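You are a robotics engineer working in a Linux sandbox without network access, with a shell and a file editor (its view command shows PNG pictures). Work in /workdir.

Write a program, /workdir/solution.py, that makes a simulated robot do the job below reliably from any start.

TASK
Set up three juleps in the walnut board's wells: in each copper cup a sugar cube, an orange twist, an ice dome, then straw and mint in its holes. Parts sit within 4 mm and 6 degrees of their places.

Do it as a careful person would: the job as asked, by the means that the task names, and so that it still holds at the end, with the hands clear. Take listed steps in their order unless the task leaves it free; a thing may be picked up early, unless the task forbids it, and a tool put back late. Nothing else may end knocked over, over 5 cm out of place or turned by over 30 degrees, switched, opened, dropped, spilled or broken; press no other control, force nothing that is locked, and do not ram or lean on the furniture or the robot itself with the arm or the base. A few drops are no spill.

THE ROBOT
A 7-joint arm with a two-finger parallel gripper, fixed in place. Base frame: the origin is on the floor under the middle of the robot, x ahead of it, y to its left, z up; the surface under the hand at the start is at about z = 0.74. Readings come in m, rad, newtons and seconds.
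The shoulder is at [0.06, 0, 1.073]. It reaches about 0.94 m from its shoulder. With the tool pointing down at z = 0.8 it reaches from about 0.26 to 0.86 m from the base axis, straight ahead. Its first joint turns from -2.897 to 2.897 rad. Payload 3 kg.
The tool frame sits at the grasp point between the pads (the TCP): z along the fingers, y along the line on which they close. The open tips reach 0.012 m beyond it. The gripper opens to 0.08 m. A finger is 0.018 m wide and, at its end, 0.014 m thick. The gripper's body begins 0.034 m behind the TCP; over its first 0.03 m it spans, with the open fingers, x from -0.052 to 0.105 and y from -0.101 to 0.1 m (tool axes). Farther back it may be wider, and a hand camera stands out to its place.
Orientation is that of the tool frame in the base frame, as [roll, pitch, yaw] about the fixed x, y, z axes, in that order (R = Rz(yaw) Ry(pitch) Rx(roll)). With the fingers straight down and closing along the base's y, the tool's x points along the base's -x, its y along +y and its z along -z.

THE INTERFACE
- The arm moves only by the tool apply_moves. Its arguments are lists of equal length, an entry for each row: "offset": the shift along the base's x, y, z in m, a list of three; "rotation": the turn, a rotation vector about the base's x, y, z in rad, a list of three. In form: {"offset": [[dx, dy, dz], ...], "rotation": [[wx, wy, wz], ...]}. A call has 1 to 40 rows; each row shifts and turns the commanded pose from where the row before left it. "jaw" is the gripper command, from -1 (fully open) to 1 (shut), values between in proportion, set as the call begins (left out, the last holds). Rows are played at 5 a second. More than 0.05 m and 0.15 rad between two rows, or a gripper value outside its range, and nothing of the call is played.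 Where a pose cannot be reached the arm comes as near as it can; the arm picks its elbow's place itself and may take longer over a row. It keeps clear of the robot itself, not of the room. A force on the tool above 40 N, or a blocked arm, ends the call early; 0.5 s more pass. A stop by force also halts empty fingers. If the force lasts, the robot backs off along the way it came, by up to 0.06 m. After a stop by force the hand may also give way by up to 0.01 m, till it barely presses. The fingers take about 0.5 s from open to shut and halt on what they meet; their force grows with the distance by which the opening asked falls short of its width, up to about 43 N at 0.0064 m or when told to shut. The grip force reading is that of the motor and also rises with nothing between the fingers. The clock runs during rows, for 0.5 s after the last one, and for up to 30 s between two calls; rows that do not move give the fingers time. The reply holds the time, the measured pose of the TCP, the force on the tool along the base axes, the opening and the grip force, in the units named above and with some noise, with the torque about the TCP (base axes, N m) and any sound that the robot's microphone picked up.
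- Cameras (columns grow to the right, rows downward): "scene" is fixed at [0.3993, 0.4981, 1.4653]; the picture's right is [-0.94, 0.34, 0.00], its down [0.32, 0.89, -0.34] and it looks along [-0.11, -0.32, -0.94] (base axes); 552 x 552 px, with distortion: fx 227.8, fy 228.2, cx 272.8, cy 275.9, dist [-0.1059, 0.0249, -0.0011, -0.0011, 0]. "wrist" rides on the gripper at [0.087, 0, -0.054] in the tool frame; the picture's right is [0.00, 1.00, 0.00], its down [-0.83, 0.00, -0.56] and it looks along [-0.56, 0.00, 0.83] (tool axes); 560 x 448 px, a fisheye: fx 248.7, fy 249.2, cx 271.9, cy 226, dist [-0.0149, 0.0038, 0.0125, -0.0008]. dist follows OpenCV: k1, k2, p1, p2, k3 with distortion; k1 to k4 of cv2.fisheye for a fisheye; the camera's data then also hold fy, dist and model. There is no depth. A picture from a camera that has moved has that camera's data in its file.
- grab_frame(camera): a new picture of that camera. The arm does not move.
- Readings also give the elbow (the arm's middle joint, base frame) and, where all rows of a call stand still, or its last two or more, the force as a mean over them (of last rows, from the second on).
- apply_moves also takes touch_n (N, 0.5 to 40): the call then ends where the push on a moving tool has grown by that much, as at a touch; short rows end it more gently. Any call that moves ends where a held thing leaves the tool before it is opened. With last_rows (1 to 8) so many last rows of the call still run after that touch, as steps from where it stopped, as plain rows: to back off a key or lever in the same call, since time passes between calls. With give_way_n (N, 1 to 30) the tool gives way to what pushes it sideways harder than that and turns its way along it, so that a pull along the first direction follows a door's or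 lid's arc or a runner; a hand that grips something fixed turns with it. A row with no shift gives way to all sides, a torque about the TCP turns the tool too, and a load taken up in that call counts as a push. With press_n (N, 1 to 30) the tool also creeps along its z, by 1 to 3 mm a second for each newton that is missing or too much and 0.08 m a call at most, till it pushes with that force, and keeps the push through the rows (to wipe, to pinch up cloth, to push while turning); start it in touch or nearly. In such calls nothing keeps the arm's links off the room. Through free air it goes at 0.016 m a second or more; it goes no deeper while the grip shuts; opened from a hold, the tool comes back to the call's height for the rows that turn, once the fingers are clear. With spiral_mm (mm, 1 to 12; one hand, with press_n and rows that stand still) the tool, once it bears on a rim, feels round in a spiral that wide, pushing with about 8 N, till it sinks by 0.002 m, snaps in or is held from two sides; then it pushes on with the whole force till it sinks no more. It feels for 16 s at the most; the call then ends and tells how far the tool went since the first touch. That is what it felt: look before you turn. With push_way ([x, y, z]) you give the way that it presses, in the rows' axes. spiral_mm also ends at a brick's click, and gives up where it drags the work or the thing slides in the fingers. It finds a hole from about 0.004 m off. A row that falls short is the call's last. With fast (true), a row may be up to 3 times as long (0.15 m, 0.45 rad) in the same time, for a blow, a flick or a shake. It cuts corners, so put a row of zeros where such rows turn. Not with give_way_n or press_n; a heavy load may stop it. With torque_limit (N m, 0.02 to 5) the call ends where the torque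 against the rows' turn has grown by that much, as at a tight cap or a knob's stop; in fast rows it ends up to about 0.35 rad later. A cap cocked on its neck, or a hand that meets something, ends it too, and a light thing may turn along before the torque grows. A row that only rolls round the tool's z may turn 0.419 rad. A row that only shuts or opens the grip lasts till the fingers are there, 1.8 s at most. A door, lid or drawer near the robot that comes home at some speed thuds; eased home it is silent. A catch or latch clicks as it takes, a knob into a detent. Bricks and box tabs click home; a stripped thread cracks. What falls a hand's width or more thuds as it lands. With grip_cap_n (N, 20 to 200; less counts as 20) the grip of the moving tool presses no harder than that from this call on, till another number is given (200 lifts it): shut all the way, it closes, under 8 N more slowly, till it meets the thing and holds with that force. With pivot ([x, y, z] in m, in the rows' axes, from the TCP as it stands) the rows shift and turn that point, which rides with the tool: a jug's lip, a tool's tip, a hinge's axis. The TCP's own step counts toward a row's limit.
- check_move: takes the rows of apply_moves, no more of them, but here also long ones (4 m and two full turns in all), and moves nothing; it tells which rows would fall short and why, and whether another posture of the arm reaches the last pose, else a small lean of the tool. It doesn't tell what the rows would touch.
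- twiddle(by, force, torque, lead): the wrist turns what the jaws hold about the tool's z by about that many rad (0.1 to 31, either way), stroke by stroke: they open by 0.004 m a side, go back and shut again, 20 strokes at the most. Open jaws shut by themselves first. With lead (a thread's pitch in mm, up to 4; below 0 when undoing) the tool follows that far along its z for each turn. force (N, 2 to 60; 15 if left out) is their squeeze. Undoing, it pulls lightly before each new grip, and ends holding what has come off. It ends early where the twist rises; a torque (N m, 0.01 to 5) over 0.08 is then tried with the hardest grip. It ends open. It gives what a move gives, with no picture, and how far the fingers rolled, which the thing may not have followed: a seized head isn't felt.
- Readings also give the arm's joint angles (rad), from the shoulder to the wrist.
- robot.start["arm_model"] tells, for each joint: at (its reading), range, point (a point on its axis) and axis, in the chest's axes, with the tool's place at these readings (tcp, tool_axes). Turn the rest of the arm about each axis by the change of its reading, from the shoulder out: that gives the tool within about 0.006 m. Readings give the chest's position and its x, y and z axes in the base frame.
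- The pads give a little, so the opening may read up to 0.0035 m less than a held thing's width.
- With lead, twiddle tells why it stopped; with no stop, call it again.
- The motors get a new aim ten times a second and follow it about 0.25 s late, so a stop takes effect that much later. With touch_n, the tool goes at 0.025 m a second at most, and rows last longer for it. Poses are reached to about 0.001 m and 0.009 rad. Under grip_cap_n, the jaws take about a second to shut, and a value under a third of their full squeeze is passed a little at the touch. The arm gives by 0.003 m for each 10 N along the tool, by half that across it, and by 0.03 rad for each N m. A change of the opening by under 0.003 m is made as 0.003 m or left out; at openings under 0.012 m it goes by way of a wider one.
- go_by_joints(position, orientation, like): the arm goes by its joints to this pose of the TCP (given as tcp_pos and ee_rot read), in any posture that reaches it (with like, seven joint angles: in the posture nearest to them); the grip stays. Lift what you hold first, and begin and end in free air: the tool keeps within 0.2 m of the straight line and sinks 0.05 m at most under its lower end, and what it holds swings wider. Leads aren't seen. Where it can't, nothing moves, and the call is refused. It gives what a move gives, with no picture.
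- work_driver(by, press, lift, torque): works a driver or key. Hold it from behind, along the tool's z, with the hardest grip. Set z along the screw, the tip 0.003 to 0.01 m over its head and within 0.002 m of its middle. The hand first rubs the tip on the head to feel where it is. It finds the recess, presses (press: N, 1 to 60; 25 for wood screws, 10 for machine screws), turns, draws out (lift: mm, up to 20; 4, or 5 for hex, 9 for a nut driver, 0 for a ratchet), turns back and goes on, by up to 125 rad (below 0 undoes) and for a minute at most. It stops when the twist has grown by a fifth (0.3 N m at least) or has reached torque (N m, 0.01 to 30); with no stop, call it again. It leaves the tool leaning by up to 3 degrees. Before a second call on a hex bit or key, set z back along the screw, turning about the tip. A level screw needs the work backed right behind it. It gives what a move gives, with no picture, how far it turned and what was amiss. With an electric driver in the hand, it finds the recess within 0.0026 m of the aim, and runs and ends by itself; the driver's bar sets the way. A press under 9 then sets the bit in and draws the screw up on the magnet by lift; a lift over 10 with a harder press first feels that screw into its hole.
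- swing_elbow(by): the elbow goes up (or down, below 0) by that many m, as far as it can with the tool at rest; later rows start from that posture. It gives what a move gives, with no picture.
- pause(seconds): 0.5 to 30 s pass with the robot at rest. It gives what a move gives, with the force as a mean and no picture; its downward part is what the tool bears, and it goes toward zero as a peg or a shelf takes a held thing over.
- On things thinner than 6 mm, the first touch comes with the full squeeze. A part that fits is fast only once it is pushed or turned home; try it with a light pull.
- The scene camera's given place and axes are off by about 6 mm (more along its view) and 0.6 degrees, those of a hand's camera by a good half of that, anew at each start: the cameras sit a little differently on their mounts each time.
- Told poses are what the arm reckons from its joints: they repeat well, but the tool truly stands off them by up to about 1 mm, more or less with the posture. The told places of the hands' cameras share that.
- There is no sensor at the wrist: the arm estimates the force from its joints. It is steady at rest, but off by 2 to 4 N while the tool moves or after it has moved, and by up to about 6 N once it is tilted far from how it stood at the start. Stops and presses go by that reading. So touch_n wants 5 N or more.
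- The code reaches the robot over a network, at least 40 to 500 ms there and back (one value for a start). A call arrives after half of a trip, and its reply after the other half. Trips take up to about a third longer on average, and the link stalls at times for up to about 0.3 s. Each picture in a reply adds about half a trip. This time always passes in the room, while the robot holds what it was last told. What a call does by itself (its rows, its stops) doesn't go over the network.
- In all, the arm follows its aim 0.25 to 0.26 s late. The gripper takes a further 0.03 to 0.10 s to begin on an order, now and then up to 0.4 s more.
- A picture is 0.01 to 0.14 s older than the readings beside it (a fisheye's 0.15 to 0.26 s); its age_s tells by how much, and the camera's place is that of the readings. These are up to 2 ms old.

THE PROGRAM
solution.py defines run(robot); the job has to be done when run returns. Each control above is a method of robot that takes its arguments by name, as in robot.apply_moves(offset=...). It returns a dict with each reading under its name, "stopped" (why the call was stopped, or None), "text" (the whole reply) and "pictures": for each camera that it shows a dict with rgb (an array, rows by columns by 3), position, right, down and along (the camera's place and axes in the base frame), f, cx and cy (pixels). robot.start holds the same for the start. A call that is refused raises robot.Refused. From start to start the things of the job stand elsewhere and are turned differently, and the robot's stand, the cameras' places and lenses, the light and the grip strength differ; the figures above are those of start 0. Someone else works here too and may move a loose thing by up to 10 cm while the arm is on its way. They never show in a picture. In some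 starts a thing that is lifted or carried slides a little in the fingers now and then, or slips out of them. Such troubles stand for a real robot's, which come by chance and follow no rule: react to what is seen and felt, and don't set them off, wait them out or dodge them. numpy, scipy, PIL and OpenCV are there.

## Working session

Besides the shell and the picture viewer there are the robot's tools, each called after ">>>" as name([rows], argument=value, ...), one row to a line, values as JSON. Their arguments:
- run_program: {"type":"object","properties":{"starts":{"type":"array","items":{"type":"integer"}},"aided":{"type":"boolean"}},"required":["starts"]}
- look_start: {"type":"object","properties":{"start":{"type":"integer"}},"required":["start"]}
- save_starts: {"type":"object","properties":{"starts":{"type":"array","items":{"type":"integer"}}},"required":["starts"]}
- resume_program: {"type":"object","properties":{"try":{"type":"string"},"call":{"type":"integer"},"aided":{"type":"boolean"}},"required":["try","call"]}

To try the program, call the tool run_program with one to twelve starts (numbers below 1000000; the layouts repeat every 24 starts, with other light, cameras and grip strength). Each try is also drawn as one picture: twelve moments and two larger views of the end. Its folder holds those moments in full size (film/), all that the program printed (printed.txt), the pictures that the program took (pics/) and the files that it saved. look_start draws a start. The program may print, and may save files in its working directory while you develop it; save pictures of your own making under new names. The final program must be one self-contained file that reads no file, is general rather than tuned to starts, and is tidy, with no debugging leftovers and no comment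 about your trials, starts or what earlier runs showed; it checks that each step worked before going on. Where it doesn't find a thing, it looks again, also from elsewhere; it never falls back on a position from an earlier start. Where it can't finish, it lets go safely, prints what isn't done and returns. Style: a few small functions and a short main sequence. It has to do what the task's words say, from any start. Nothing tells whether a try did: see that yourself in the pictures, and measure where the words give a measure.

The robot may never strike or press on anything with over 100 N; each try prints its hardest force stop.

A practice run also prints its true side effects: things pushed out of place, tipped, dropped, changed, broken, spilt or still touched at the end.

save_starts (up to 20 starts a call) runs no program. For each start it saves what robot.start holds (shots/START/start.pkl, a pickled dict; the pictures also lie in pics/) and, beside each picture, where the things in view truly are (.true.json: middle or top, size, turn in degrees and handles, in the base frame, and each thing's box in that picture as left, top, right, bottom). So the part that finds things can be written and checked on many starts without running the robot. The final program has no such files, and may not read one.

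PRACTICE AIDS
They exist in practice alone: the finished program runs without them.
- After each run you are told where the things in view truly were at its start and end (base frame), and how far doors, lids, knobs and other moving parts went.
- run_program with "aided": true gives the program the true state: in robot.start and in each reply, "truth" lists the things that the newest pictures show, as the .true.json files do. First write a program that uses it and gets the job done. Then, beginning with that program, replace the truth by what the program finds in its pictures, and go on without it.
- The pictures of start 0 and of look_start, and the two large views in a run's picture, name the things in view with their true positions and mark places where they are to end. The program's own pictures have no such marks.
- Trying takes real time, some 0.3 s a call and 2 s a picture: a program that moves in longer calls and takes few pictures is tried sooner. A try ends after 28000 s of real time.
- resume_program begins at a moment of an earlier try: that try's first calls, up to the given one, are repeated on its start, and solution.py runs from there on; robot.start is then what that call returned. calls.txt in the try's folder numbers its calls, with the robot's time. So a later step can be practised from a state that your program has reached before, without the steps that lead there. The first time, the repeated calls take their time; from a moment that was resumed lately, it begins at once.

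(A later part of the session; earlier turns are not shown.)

View /workdir/runs/063_start166/film.png

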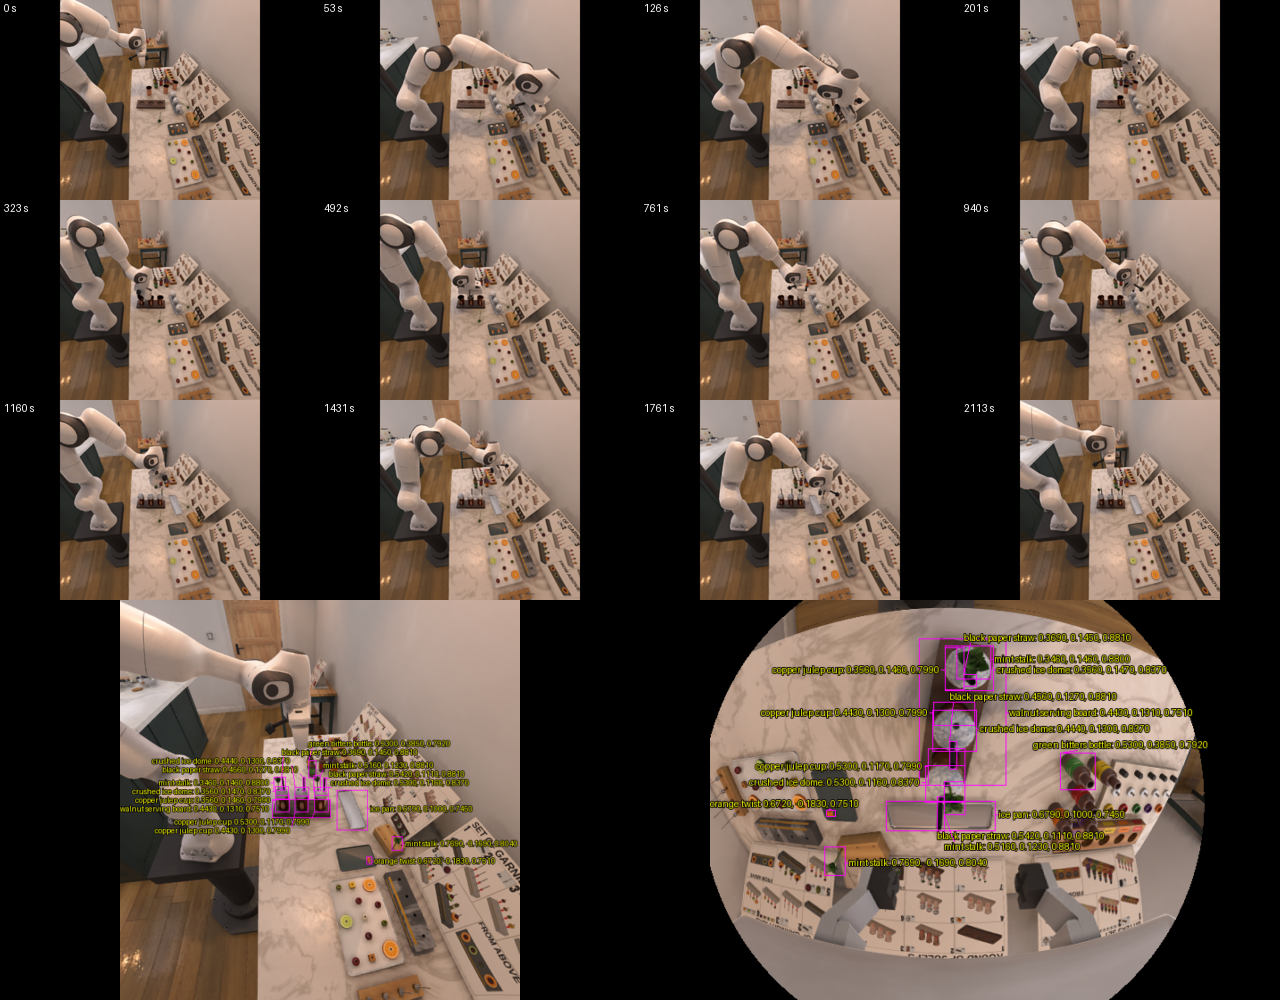

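```bash
cd /workdir; wc -l src/*; cat mk.sh; cat src/k_job.py
```

```text
   187 src/a_geom.py
   161 src/b_arm.py
   148 src/c_pic.py
   101 src/d_cal.py
   223 src/e_find.py
    73 src/e_tumb.py
    79 src/f_peek.py
   223 src/f_stick.py
   155 src/g_room.py
   182 src/h_plan.py
   112 src/h_push.py
   233 src/i_hand.py
   157 src/j_count.py
   631 src/k_job.py
  2665 total
#!/bin/bash
# usage: mk.sh extra.py  -> solution.py = src/* + extra
cat src/*.py "$@" > solution.py


# ------------------------------------------------------------------ taking a part

def look_closely(counter, part, yaw):
    """Measures a loose part from near by; raises Trouble if it isn't where it was."""
    hand, kind = counter.hand, part.kind
    hand.open(max(kind.opening, 0.05))
    pictures = hand.look_round(part.middle + 0.04 * UP * (kind in (CUP, DOME, STRAW)), yaw, 0.2 if kind is MINT else 0.16)
    if kind in (STRAW, MINT) and part.way[2] > 0.9:
        seen = sure([fit_planted(kind, pictures, part.pose(HOLE_DEPTH * UP) - HOLE_DEPTH * UP)], 0.6)
    elif kind in (STRAW, MINT):
        seen = find(kind, pictures, part.middle, 0.02)
    elif part.fallen:
        seen = sure([fit_fallen(kind, pictures, part.middle, bearing(part.way))], 0.7)
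    else:
        seen = find(kind, pictures, part.middle, 0.02, floor=COUNTER + FLOOR * round((part.foot[2] - COUNTER) / FLOOR))
    seen = [other for other in seen if np.linalg.norm(other.middle - part.middle) < 0.006 and other.way @ part.way > 0.99]
    if not seen:
        counter.look_about([kind], part.middle)
        raise Trouble(f"the {kind.name} isn't where it was")
    spin = turn_vector(seen[0].pose.R.T @ part.pose.R)[2]
    part.pose = seen[0].pose.spun(spin - wrap(spin, 2 * np.pi / max(kind.turns, 2)) * (kind.turns != ROUND))


def approach(hand, part, grasp):
    hand.open(part.kind.opening)
    hand.travel((part.pose @ grasp).backed(0.04))
    hand.raise_elbow()


def take(counter, part, grasp):
    """Goes the last way to a part and grips it. Fingers that land on the dish's rim try again, less wide open."""
    hand, kind, goal = counter.hand, part.kind, part.pose @ grasp
    try:
        arrived = hand.feel(goal)
        if not arrived and kind in (CUBE, TWIST) and np.linalg.norm(hand.pose.p - goal.p) < 0.006:
            hand.go(hand.aim.backed(0.0005))
            hand.open(kind.width + 0.004)
            arrived = hand.feel(goal)
        if not arrived:
            if np.linalg.norm(hand.pose.p - goal.p) > (0.007 if kind is MINT else 0.003):
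                raise Trouble(f"the fingers met something beside the {kind.name}")
            hand.go(hand.aim.backed(0.0005))
        hand.grip(part, grasp)
    except Trouble:
        counter.planner.shunned.append(goal)
        hand.open(kind.opening)
        hand.move(goal.backed(0.04), stride=0.015)
        raise
    counter.refresh()


def lift(hand):
    rise = 0.03 if hand.load.kind in (CUP, DOME) else 0.05
    hand.go(hand.aim.shifted(0.008 * UP), hand.aim.shifted(rise * UP), stride=0.015)
    hand.snap()


def fetch(counter, part, grasp):
    """Looks at a loose part and takes it, if it still lies there when the hand arrives."""
    hand = counter.hand
    for _ in range(2):
        look_closely(counter, part, hand.joints.split(part.pose @ grasp)[1])
        approach(hand, part, grasp)
        if still_shows(hand.snap(), part):
            break
    take(counter, part, grasp)
    lift(hand)


def showings(hand, pose):
    """Tool poses, turned like this one, that show the foot of the load against bare marble.
    The first are those to which the way is short and, for a cup, low."""
    low, shape, options = pose.R @ hand.held(0.015 * UP), hand.shape(), []
    sight, rough = low - pose.R @ LENS, thinned(shape, 0.012)
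    for spot in hand.relief.open_spots()[:14]:
        nears = (Pose(spot + sight * height / sight[2] - low, pose.R) for height in (0.05, 0.08, 0.12))
        for near in islice((near for near in nears if hand.headroom(near, shape) <= 0), 1):
            height = near.p[2] + hand.clearance(rough, hand.aim, near, pose)[0] if hand.load.kind is CUP else 0.0
            options.append((apart(spot, pose.p) + 5 * height, near))
    return (near for _, near in sorted(options, key=lambda option: option[0]) if hand.joints.solve(near) is not None)


def measure_load(hand, pose):
    """Finds out how a cup, straw or stalk hangs from the fingers while the tool is turned like this pose."""
    kind = hand.load.kind
    for near in islice(chain([pose] * (kind is MINT), showings(hand, pose)), 4):
        hand.travel(near)
        picture = hand.snap()
        guess = picture.tool @ hand.held
        seen = fit_held_cup(picture, guess) if kind is CUP else fit_held(picture, kind, guess)
        if seen.quality > 0.65:
            hand.held = picture.tool.inverse() @ seen.pose
            return
    raise Trouble(f"the {kind.name} doesn't hang as it should")


def set_down(counter, pose):
    """Lowers the load to a pose on the counter and leaves it there."""
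    hand = counter.hand
    goal = clear_of_counter(pose @ hand.held.inverse(), parting(hand.load.kind))
    hand.travel(goal.shifted(0.04 * UP))
    hand.raise_elbow()
    if not hand.feel(goal) and hand.pose.p[2] > goal.p[2] + 0.008:
        hand.feel(goal)
    hand.release()
    counter.refresh()


def put_back(counter):
    """Takes the load back to where it came from."""
    hand, part = counter.hand, counter.hand.load
    if part.kind in (STRAW, MINT) and part.way[2] > 0.9:
        upright = turn(swing(part.way, UP)) @ part.pose.R
        thread_in(hand, Pose(part.pose(0.02 * UP) - 0.02 * UP, upright), counter.dome_at(part.foot))
        hand.release()
    else:
        set_down(counter, part.pose)


def laying_place(counter, part, grasp):
    """A pose on the bare counter in which a part that is held so can be left lying, and then be taken from beyond its top."""
    planner, kind, best = counter.planner.among(counter.things(part)), part.kind, (np.inf, None)
    for spot, yaw in product(planner.relief.open_spots()[:16], ALL_ROUND[::2]):
        if best[0] > 0.5:
            foot = spot + kind.outline[0][1] * UP - 0.55 * kind.outline[-1][0] * heading(yaw)
            laid = Part(kind, foot, yaw, unit(heading(yaw) + slope_of(kind) * UP)).pose
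            rolled = min((laid.spun(angle) for angle in ALL_ROUND), key=lambda pose: (pose @ grasp).R[2, 2])
            cost = 3 * planner.relief.fine(laid(skin(kind, 0.004)) + 0.006 * UP)
            for pose in (laid @ grasp_on(kind, 0.75, 0.0), clear_of_counter(rolled @ grasp, kind.opening)):
                cost += planner.best([(pose, 0.0)], kind.opening)[0] if cost < best[0] else 0.0
            best = min(best, (cost, rolled), key=lambda option: option[0])
    if best[0] == np.inf:
        raise Missing(f"there is no room to lay the {kind.name} out")
    return best[1]


def set_upright(counter, part):
    """Stands a fallen cup or dome on the bare counter, or first turns it round; tells whether there was a way."""
    spots = [Pose(spot, np.eye(3)) for spot in counter.hand.relief.open_spots()[:10]]
    cost, grasp, spin, spot = min(((*counter.plan(part, spot), spot) for spot in spots),
                                  key=lambda option: option[0] + 2 * apart(option[3].p, part.foot))
    place, (risk, across) = spot.spun(spin), counter.choose(side_grasps(part), part)
    if risk + 3 < cost:
        grasp, place = across, laying_place(counter, part, across)
    if grasp:
        fetch(counter, part, grasp)
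        set_down(counter, place)
        counter.look_about([part.kind], part.middle)
    return bool(grasp)


def lay_out(counter, stalk, grasp):
    """Lays a stalk that is in the way, or hard to get at, on the bare counter."""
    hand, place = counter.hand, laying_place(counter, stalk, grasp)
    fetch(counter, stalk, grasp)
    set_down(counter, place)
    counter.note(MINT, hand.look_round(stalk.middle, hand.joints.split(hand.aim)[1], 0.22), stalk.middle, 0.06)
    counter.refresh()


def make_room(counter, kind, seat, host, cost):
    """Lays out a stalk if that makes it easier to bring a part of this kind; tells whether it did."""
    parts = [part for part in counter.loose if part.kind is kind]
    stalks = [stalk for stalk in counter.loose if stalk.kind is MINT
              and (kind is MINT or any(counter.plan(part, seat, host, stalk)[0] < cost - 1.5 for part in parts
                                       if apart(part.middle, stalk.middle) < 0.2))]
    options = [(*counter.choose(crown_grasps(stalk), stalk), stalk) for stalk in stalks]
    risk, grasp, stalk = min(options, key=lambda option: option[0], default=(np.inf, None, None))
    if risk < cost - 1:
        lay_out(counter, stalk, grasp)
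    return risk < cost - 1


def uncover(counter):
    """Takes away the stalks that lie across the dish, and looks for what they have hidden."""
    for stalk in counter.lying_stalks():
        stem = stalk.pose(np.outer(np.linspace(0, STICK, 60), UP))
        under = stem[counter.hand.relief.dish_rim[counter.hand.relief.cells(stem)] > 0]
        grasp = counter.choose(crown_grasps(stalk), stalk)[1] if len(under) else None
        if grasp:
            lay_out(counter, stalk, grasp)
            counter.look_about((CUBE, TWIST), under.mean(0))


# ------------------------------------------------------------------ putting a part in its place

def over(hand, seat, height):
    """The tool's pose that holds its load this high over where it is let go."""
    return release_pose(hand.load.kind, seat, hand.held.inverse()).shifted(height * UP)


def dips_in(hand):
    """Dips a straw into its hole; tells whether it went in. One that meets the rim slides up between the fingers."""
    held = hand.held
    free = hand.feel(hand.aim.shifted(-0.012 * UP))
    hand.snap()
    return free and held.inverse()(hand.held.p)[2] < 0.0025


def feel_in(hand, seat, depth):
    """Lowers the load into an opening this deep; tells whether it went in, and else lifts it off the rim again."""
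    hand.settle(seat)
    start, straw = hand.aim, hand.load.kind is STRAW
    if not straw or dips_in(hand):
        hand.feel(hand.aim.shifted(UP * (over(hand, seat, 0.0).p[2] - hand.aim.p[2])))
        hand.snap()
        if hand.pose.p[2] - over(hand, seat, 0.0).p[2] < (0.011 if straw else 0.005):
            return True
        sunk = seat.p[2] + depth - (hand.pose @ hand.held).p[2]
        hand.held = hand.held.backed(-np.clip(sunk - 0.001, -0.003, 0.03 if straw else 0.003))
    hand.go(start.shifted(0.008 * UP))
    return False


def edge_in(hand, seat):
    """Lowers a cup aslant until its low edge dips into the well, leads that edge to the wall and lets the rest follow."""
    def lower(height, back=0.0):
        return hand.feel(hand.aim.shifted(UP * (seat.p[2] + height - (hand.pose @ hand.held).p[2]) - back * lead))

    away = -unit(at_height(hand.aim.R[:, 0], 0.0))
    options = [(lead, Pose(seat.p, turn(0.12 * np.cross(UP, lead)) @ seat.R)) for lead in (away, -away)]
    lead, aslant = min(options, key=lambda option: hand.joints.solve(over(hand, option[1], 0.0)) is None)
    hand.go(over(hand, aslant.shifted(-0.002 * lead), WELL_DEPTH + 0.007))
    hand.settle(aslant.shifted(-0.002 * lead))
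    if lower(WELL_DEPTH + 0.001):
        hand.go(hand.aim.shifted(0.003 * lead), stride=0.0015)
        hand.settle(aslant.shifted(0.0013 * lead))
        if any(lower(0.0045, back) for back in (0.0007, 0.001)):  # its flank may bear on the wall
            hand.feel(over(hand, seat, 0.003), over(hand, seat, 0.0))
    hand.snap()
    return (hand.pose @ hand.held).p[2] - seat.p[2] < 0.0035


def set_cup(hand, seat):
    """Centres a cup over its well by sight and lowers it in, trying a little to either side if it catches."""
    for aside in (0.0, 0.0008, -0.0008):
        measure_load(hand, over(hand, seat, 0.0))
        hand.travel(over(hand, seat, WELL_DEPTH + 0.018))
        hand.go(over(hand, seat, WELL_DEPTH + 0.008))
        if edge_in(hand, fit_well(hand.snap(), seat).shifted(aside * hand.aim.R[:, 1])):
            return
        hand.go(hand.aim.shifted(0.025 * UP))
    raise Trouble("a cup catches on the edge of its well")


def set_dome(hand, seat):
    depth = CUP_HEIGHT - DOME.seat[2]
    hand.travel(over(hand, seat, depth + 0.01))
    for aside in 0.002 * np.vstack([np.zeros(3), circle(4)]):
        hand.snap()
        hand.go(over(hand, seat.shifted(aside), depth - 0.002))
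        if feel_in(hand, seat.shifted(aside), depth):
            return
    raise Trouble("an ice dome catches on its cup's rim")


def drop_in(hand, seat):
    """Holds a cube or twist just over its cup; a cube so level that it won't tumble as it lands."""
    hand.travel(over(hand, seat, 0.02))
    hand.snap()
    hand.go(over(hand, seat, 0.009))
    if hand.load.kind is CUBE:
        hand.level(over(hand, seat, 0.0).R)
    hand.feel(hand.aim.shifted(over(hand, seat, 0.0).p - hand.pose.p))
    hand.snap()
    if hand.load.kind is TWIST and hand.width < hand.span - 0.0003:
        raise Trouble("a twist has rolled between the fingers")


def thread_in(hand, seat, dome):
    """Feeds a straw or stalk into a hole of a dome, or of the block, having measured how it hangs from the fingers."""
    depth = HOLE_DEPTH if dome else BLOCK_DEPTH
    for aside in 0.0012 * np.vstack([np.zeros((2, 3)), circle(6)]):
        measure_load(hand, over(hand, seat, 0.09))
        height = seat.p[2] + depth + 0.006 - (over(hand, seat, 0.0) @ hand.held).p[2]
        hand.travel(over(hand, seat, height + 0.012))
        picture = hand.snap()
        hole = seat.shifted(aside + (dome_offset(picture, dome) if dome and hand.load.kind is STRAW else 0.0))
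        hand.go(over(hand, hole, height))
        if feel_in(hand, hole, depth):
            return
    raise Trouble(f"the {hand.load.kind.name} doesn't find its hole")


def within_hole(stalk, seat):
    """Makes a stalk as it was seen agree with the play in its hole; gives the hole's floor as it must lie then."""
    rim = seat.inverse()(stalk.pose(HOLE_DEPTH * UP)) * [1, 1, 0]
    foot = rim + np.clip(seat.inverse()(stalk.foot) - rim, -2 * HOLE_PLAY, 2 * HOLE_PLAY) * [1, 1, 0]
    stalk.pose = hung(MINT, stalk.pose, seat(foot), seat(rim + HOLE_DEPTH * UP)).pose
    return Pose(seat(np.clip(0.0, np.maximum(foot, rim) - HOLE_PLAY, np.minimum(foot, rim) + HOLE_PLAY)), seat.R)


def grasps_from_above(stalk, hole):
    """Tool poses that take a planted stalk by its leaves with the fingers clear of the straw, each with a cost."""
    axes = turn(swing(UP, stalk.way)) @ hole.R
    return [(Pose(stalk.pose(CROWN * UP) - aside * axes[:, 0], axes @ turn(lean) @ facing(side + yaw)).backed(0.004),
             abs(yaw) + 100 * aside + 4 * np.linalg.norm(lean))
            for side, yaw, aside, lean in product((0.0, np.pi), (0.0, 0.25, -0.25, 0.5, -0.5), (0.0, 0.003, 0.006),
                                                  np.vstack([np.zeros(3), 0.15 * circle(4), 0.3 * circle(4)]))]


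def stand_up(counter, stalk, well):
    """Leans a planted stalk lightly on a wall of its hole, since it won't stay upright: on the side that brings it
    nearer to its place. The dome slides in its cup, so the stalk's foot first nudges it the other way."""
    hand, seat, place = counter.hand, counter.seat(MINT, well), counter.place(MINT, well)
    off = (counter.placed[well][CUP].foot - counter.place(CUP, well).p) @ place.R
    wall = place.R[:, 0] * (1 if off[0] < -0.0003 else -1)
    middle = at_height(place([off[0], off[1] / 2, 0.0]) - 0.001 * wall, seat.p[2])

    def leaning(out):
        rim = middle + out * wall + HOLE_DEPTH * UP
        return hung(MINT, stalk.pose, rim - HOLE_DEPTH * UP - HOLE_PLAY * wall, rim).pose.shifted(0.003 * UP)

    grasp = counter.choose(grasps_from_above(stalk, seat), stalk)[1]
    if not grasp:
        raise Missing("there is no room to stand a mint stalk up")
    approach(hand, stalk, grasp)
    take(counter, stalk, grasp)
    crown = hand.pose(hand.pose.inverse()(stalk.pose(CROWN * UP)) * [1, 0, 1])
    hand.held = hand.pose.inverse() @ hung(MINT, stalk.pose, stalk.foot, crown).pose
    hand.go(hand.aim.shifted(0.003 * UP), leaning(0.0) @ hand.held.inverse(), stride=0.004)
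    hand.go(leaning(HOLE_PLAY - 0.001) @ hand.held.inverse(), stride=0.002)
    hand.settle(leaning(HOLE_PLAY - 0.001))
    hand.go(hand.aim.shifted(0.0013 * wall), stride=0.0007)
    hand.go(hand.aim.shifted(UP * (seat.p[2] - 0.0002 - (hand.pose @ hand.held).p[2])))
    hand.snap()
    hand.release()


def deliver(counter, part, seat):
    hand, kind = counter.hand, part.kind
    if kind in (STRAW, MINT):
        thread_in(hand, seat, counter.dome_at(seat.p))
    else:
        {CUP: set_cup, CUBE: drop_in, TWIST: drop_in, DOME: set_dome}[kind](hand, seat)
    hand.release()
    part.pose = seat


def bring(counter, kind, well):
    """Takes the handiest loose part of a kind to its seat at a well."""
    seat, host = counter.seat(kind, well), counter.host(kind, well)
    if kind in (CUBE, TWIST):
        uncover(counter)
    if not any(part.kind is kind for part in counter.loose):
        counter.search([kind], counter.sweep(-0.03))
    if any(set_upright(counter, part) for part in counter.loose if part.fallen):
        return
    plans = [(*counter.plan(part, seat, host), part) for part in counter.loose if part.kind is kind]
    if not plans:
        raise Missing(f"no {kind.name} can be found")
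    cost, grasp, spin, part = min(plans, key=lambda option: option[0])
    if cost > 3.5 and make_room(counter, kind, seat, host, cost):
        return
    if cost == np.inf:
        raise Missing(f"the {kind.name} is out of reach")
    fetch(counter, part, grasp)
    deliver(counter, part, seat.spun(spin))
    counter.loose.remove(part)
    counter.placed[well][kind] = part
    counter.refresh()


def reseat(counter, part, seat):
    """Lifts a cup, dome or straw that sits badly, and puts it in again."""
    cost, grasp, spin = counter.plan(part, seat)
    if cost == np.inf:
        raise Missing(f"the {part.kind.name} sits badly and is out of reach")
    approach(counter.hand, part, grasp)
    take(counter, part, grasp)
    lift(counter.hand)
    deliver(counter, part, seat.spun(spin))


# ------------------------------------------------------------------ nudging what lies in a cup

def peering_pose(hand, floor, yaw):
    """A pose that has the camera look down into a cup, past the stalk in hand."""
    shape, stem, options = hand.shape(), hand.held(np.outer(np.linspace(0, STICK, 20), UP)) - LENS, []
    for aside, tilt, roll in product((0, 0.8, -0.8, 1.6, -1.6), (0.1, -0.1), (0, 0.3, -0.3, 0.55, -0.55)):
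        R = turn(roll * heading(yaw + aside)) @ facing(yaw + aside, tilt)
        pose = Pose(floor(0.15 * UP) - R @ LENS, R)
        pose = pose.shifted(UP * max(hand.headroom(pose, shape), 0.0))
        if unit(stem @ R.T)[:, 2].min() > -np.cos(0.22):
            options.append((pose(LENS)[2] + 0.01 * (abs(aside) + abs(roll)), pose))
    postures = ((hand.joints.solve(pose), cost, pose) for cost, pose in options)
    options = [(cost + 0.03 * hand.joints.unease(q), pose) for q, cost, pose in postures if q is not None]
    if not options:
        raise Missing("a cup can't be looked into with a stalk in hand")
    return min(options, key=lambda option: option[0])[1]


def take_poker(counter, floor):
    """Takes a mint stalk; gives a pose of the tool from which to work with it on a floor, or None if room had to be made."""
    plans = [(*counter.planner.among(counter.things(stalk)).poker(stalk, floor.shifted(POKE_HEIGHT * UP)), stalk)
             for stalk in counter.lying_stalks()]
    cost, grasp, axes, stalk = min(plans, key=lambda option: option[0], default=(np.inf, None, None, None))
    if cost > 4.2 and make_room(counter, MINT, None, None, cost):
        return None
    if cost == np.inf:
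        raise Missing("there is no stalk at hand to nudge with")
    fetch(counter, stalk, grasp)
    return Pose(floor(0.225 * UP), axes)


def plumb(hand, pose):
    """The tool's axes, nearest to those of this pose, at which the stalk in hand points straight down."""
    measure_load(hand, pose)
    return turn(swing(pose.R @ hand.held.R[:, 2], UP)) @ pose.R


def flat(floor, poses):
    """The places and yaws of poses on a cup's floor."""
    poses = [floor.inverse() @ pose for pose in poses]
    return np.array([complex(*pose.p[:2]) for pose in poses]), np.array([bearing(pose.R[:, 0]) for pose in poses])


def poke(hand, axes, floor, start, end):
    """Lowers the stalk's tip to a cup's floor, pushes from start to end and takes it out again.
    Tells where the push began and ended; it has no end if the tip landed on something."""
    def tip_at(spot, height):
        return Pose(floor([spot.real, spot.imag, POKE_HEIGHT + height]) - axes @ hand.held.p, axes)

    def tip():
        return flat(floor, [hand.pose @ hand.held])[0][0]

    hand.travel(tip_at(start / 2, CUP_HEIGHT + 0.012))
    hand.go(tip_at(start, 0.04), tip_at(start, 0.018))
    hand.settle(tip_at(start, 0.0) @ hand.held)
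    began, ended = tip(), None
    if not hand.feel(hand.aim.shifted(UP * (tip_at(start, 0.0).p - hand.pose.p)[2])):
        sunk = (hand.pose @ hand.held).p[2] - floor.p[2]
        if sunk < 0.007:
            hand.held = hand.held.shifted(-sunk * hand.held.R[:, 2])
            hand.go(hand.aim.shifted(POKE_HEIGHT * UP))
    if (hand.pose @ hand.held).p[2] - floor.p[2] < 0.007:
        began = tip()
        hand.go(hand.aim.shifted(tip_at(end, 0.0).p - tip_at(began, 0.0).p), stride=0.0015)
        ended = tip()
    back = hand.aim.shifted(0.002 * unit(tip_at(start, 0.0).p - tip_at(end, 0.0).p))
    hand.go(back, back.shifted(0.02 * UP), tip_at(end / 2, CUP_HEIGHT + 0.012))
    return began, ended


def nudge(counter, well):
    """Pushes the cube and twist in a cup to their places with the tip of a mint stalk."""
    hand, floor = counter.hand, counter.floor(well)
    kinds = [kind for kind in (CUBE, TWIST) if kind in counter.placed[well]]
    nudger = Nudger(kinds, flat(floor, [counter.place(kind, well) for kind in kinds]), hand.dice)
    pose, last = take_poker(counter, floor), None
    if not pose:
        return
    peering = peering_pose(hand, floor, hand.joints.split(pose)[1])
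    for allowed in np.linspace(0.5, 0.9, 24):
        hand.travel(peering)
        parts = counter.contents(well, [hand.snap()])
        if len(parts) < len(kinds) or max(error(part, counter.place(part.kind, well)) for part in parts) < allowed:
            break
        state = flat(floor, [part.pose for part in parts])
        if last:
            nudger.learn(*last, state)
        stroke = nudger.plan(state)
        last = state, *poke(hand, plumb(hand, pose), floor, *stroke)
    put_back(counter)


def rake(counter, stalk):
    """Pushes a stalk out of a tight or far corner with the tip of another."""
    hand = counter.hand
    look_closely(counter, stalk, hand.joints.azimuth(stalk.middle))
    way = counter.planner.among(counter.things(stalk)).raking(stalk)[1]
    pose = way and take_poker(counter, Pose(way[0], np.eye(3)))
    if pose:
        axes = plumb(hand, pose)
        first, *rest = (Pose(tip - axes @ hand.held.p, axes) for tip in way)
        hand.travel(first.shifted(0.05 * UP))
        hand.raise_elbow()
        if hand.feel(first):
            hand.feel(*rest)
        hand.go(hand.aim.shifted(0.05 * UP), stride=0.02)
        put_back(counter)
        counter.look_about([MINT], stalk.middle)


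def free_corners(counter):
    """Sees to the stalk that is hardest to grip while another is at hand to rake it out; tells whether there was need."""
    stalks = counter.lying_stalks()
    risks = [(*counter.choose(crown_grasps(stalk), stalk), stalk) for stalk in stalks if len(stalks) > 1]
    risk, grasp, stalk = max(risks, key=lambda option: option[0], default=(0.0, None, None))
    if risk > 4.2 and counter.planner.among(counter.things(stalk)).raking(stalk)[0] < risk - 1.5:
        rake(counter, stalk)
    elif risk > 3 and grasp:
        lay_out(counter, stalk, grasp)
    else:
        return False
    return True


# ------------------------------------------------------------------ checking and setting right

def inspect(counter, kind, well):
    """The part as it stands at its seat, or None."""
    hand, seat = counter.hand, counter.seat(kind, well)
    hand.open(max(hand.width, 0.06))
    if kind in (STRAW, MINT):
        yaws = counter.board.yaw + np.array([0.25, 0.75, 1.25, 1.75]) * np.pi
        yaws = sorted(yaws, key=lambda yaw: wrap(yaw - hand.joints.azimuth(seat.p) - 0.8))
        stick = fit_planted(kind, [hand.look(seat.p + 0.195 * UP - 0.1 * heading(yaw), yaw, 0.3) for yaw in yaws], seat.p)
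        return stick if stick.quality > 0.6 else None
    pictures = hand.look_round(seat(kind.outline[-1][0] * UP), hand.joints.split(hand.aim)[1], 0.14)
    return next(iter(find(kind, pictures, seat.p, 0.025, floor=seat.p[2])), None)


def error(part, seat):
    """How far a part is from its seat, as a share of the 4 mm and 6 degrees that are allowed."""
    turned = 0.0 if part.kind.turns == ROUND else wrap(part.yaw - bearing(seat.R[:, 0]), 2 * np.pi / part.kind.turns)
    return max(abs(part.foot[2] - seat.p[2]) / 0.004, apart(part.middle, seat.p) / 0.004, apart(part.foot, seat.p) / 0.004,
               np.hypot(turned, np.arccos(min(part.way[2], 1.0))) / np.radians(6))


def check_contents(counter, kind, well, leniency):
    """Looks into a cup; tells whether what lies there is in its place, and else nudges it."""
    counter.hand.open(0.06)
    parts = counter.contents(well, counter.hand.look_round(counter.floor(well)(0.01 * UP), counter.board.yaw + np.pi / 2, 0.14, 0.06))
    for part in parts:
        counter.placed[well][part.kind].pose = part.pose
    if not any(part.kind is kind for part in parts):
        raise Missing(f"the {kind.name} doesn't show in its cup")
    if max(error(part, counter.place(part.kind, well)) for part in parts) < 0.72 + leniency:
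        return True
    nudge(counter, well)
    return False


def check(counter, kind, well, leniency):
    """Looks at a part that has been put in; tells whether it is in its place, and else tries to set it right."""
    seen = inspect(counter, kind, well)
    if kind is CUP and not (seen and apart(seen.foot, counter.place(CUP, well).p) < 0.0017):
        counter.follow_board()
    part, seat, place = counter.placed[well][kind], counter.seat(kind, well), counter.place(kind, well)
    if not seen:
        del counter.placed[well][kind]
        counter.look_about([kind], seat.p)
        raise Trouble(f"the {kind.name} didn't arrive in its place")
    part.pose = seen.face(counter.board.yaw).pose if kind.turns != ROUND else seen.pose
    seat = within_hole(part, seat) if kind is MINT else seat
    counter.refresh()
    if max(error(part, seat), error(part, place)) < (0.86 if kind in (STRAW, MINT) else 0.7) + leniency:
        return True
    if kind is MINT:
        stand_up(counter, part, well)
    else:
        reseat(counter, part, seat)
    return False


def recover(counter, kind, well):
    """Frees the hand after a trouble, and finds out where things have got to."""
    hand, part = counter.hand, counter.hand.load
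    if part and hand.holds(part.kind):
        with suppress(Trouble):
            put_back(counter)
    if hand.load:
        spot, hand.load = hand.pose.p, None
        hand.open(parting(part.kind))
        hand.move(hand.aim.backed(0.04))
        if part in counter.loose:
            counter.loose.remove(part)
            if part.kind is kind and apart(spot, counter.place(kind, well).p) < 0.03:
                counter.placed[well][kind] = part
            else:
                counter.look_about([part.kind], spot)
    if part and part.kind is CUP:
        counter.follow_board()


def advance(counter, kind, well, leniency):
    """Takes the next step to get a part of a kind into its place at a well; tells whether it is there."""
    if kind in counter.placed[well]:
        return (check_contents if kind in (CUBE, TWIST) else check)(counter, kind, well, leniency)
    if not (kind is MINT and leniency < 0.06 and free_corners(counter)):
        bring(counter, kind, well)
    return False


def fit(counter, kind, well, least=0.0):
    """Works at a part until it is in its place, asking a little less of it each time; tells whether it got there."""
    troubled = False
    for leniency in np.linspace(least, 0.13, 14):
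        try:
            if troubled:
                troubled = False
                recover(counter, kind, well)
            if advance(counter, kind, well, leniency):
                return True
        except Trouble as trouble:
            print(f"trouble: {trouble}")
            troubled = True
            if isinstance(trouble, Missing):
                break
    with suppress(Trouble):
        recover(counter, kind, well)
    return False


def set_up(counter):
    """Builds the juleps layer by layer; gives what is left undone. A part that failed gets a second go,
    and the stalks, which a touch can shift, a second look."""
    undone = []
    for kind in KINDS[1:]:
        wells = [well for well in (2, 1, 0) if counter.host(kind, well)]
        again = [well for well in wells if not fit(counter, kind, well) or kind is MINT]
        failed = [well for well in again if not fit(counter, kind, well, 0.1)]
        undone += [f"the {kind.name} of julep {well + 1}" for well in range(3) if well in failed or well not in wells]
    return undone


def run(robot):
    hand = Hand(robot)
    try:
        counter = survey(hand)
    except Trouble as trouble:
        print(f"not done: all three juleps, since {trouble}")
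        return
    for missing in set_up(counter):
        print(f"not done: {missing}")
    with suppress(Trouble):
        hand.travel(Pose(at_height(counter.board.foot, 1.1), facing(counter.far)))
        hand.snap()
```

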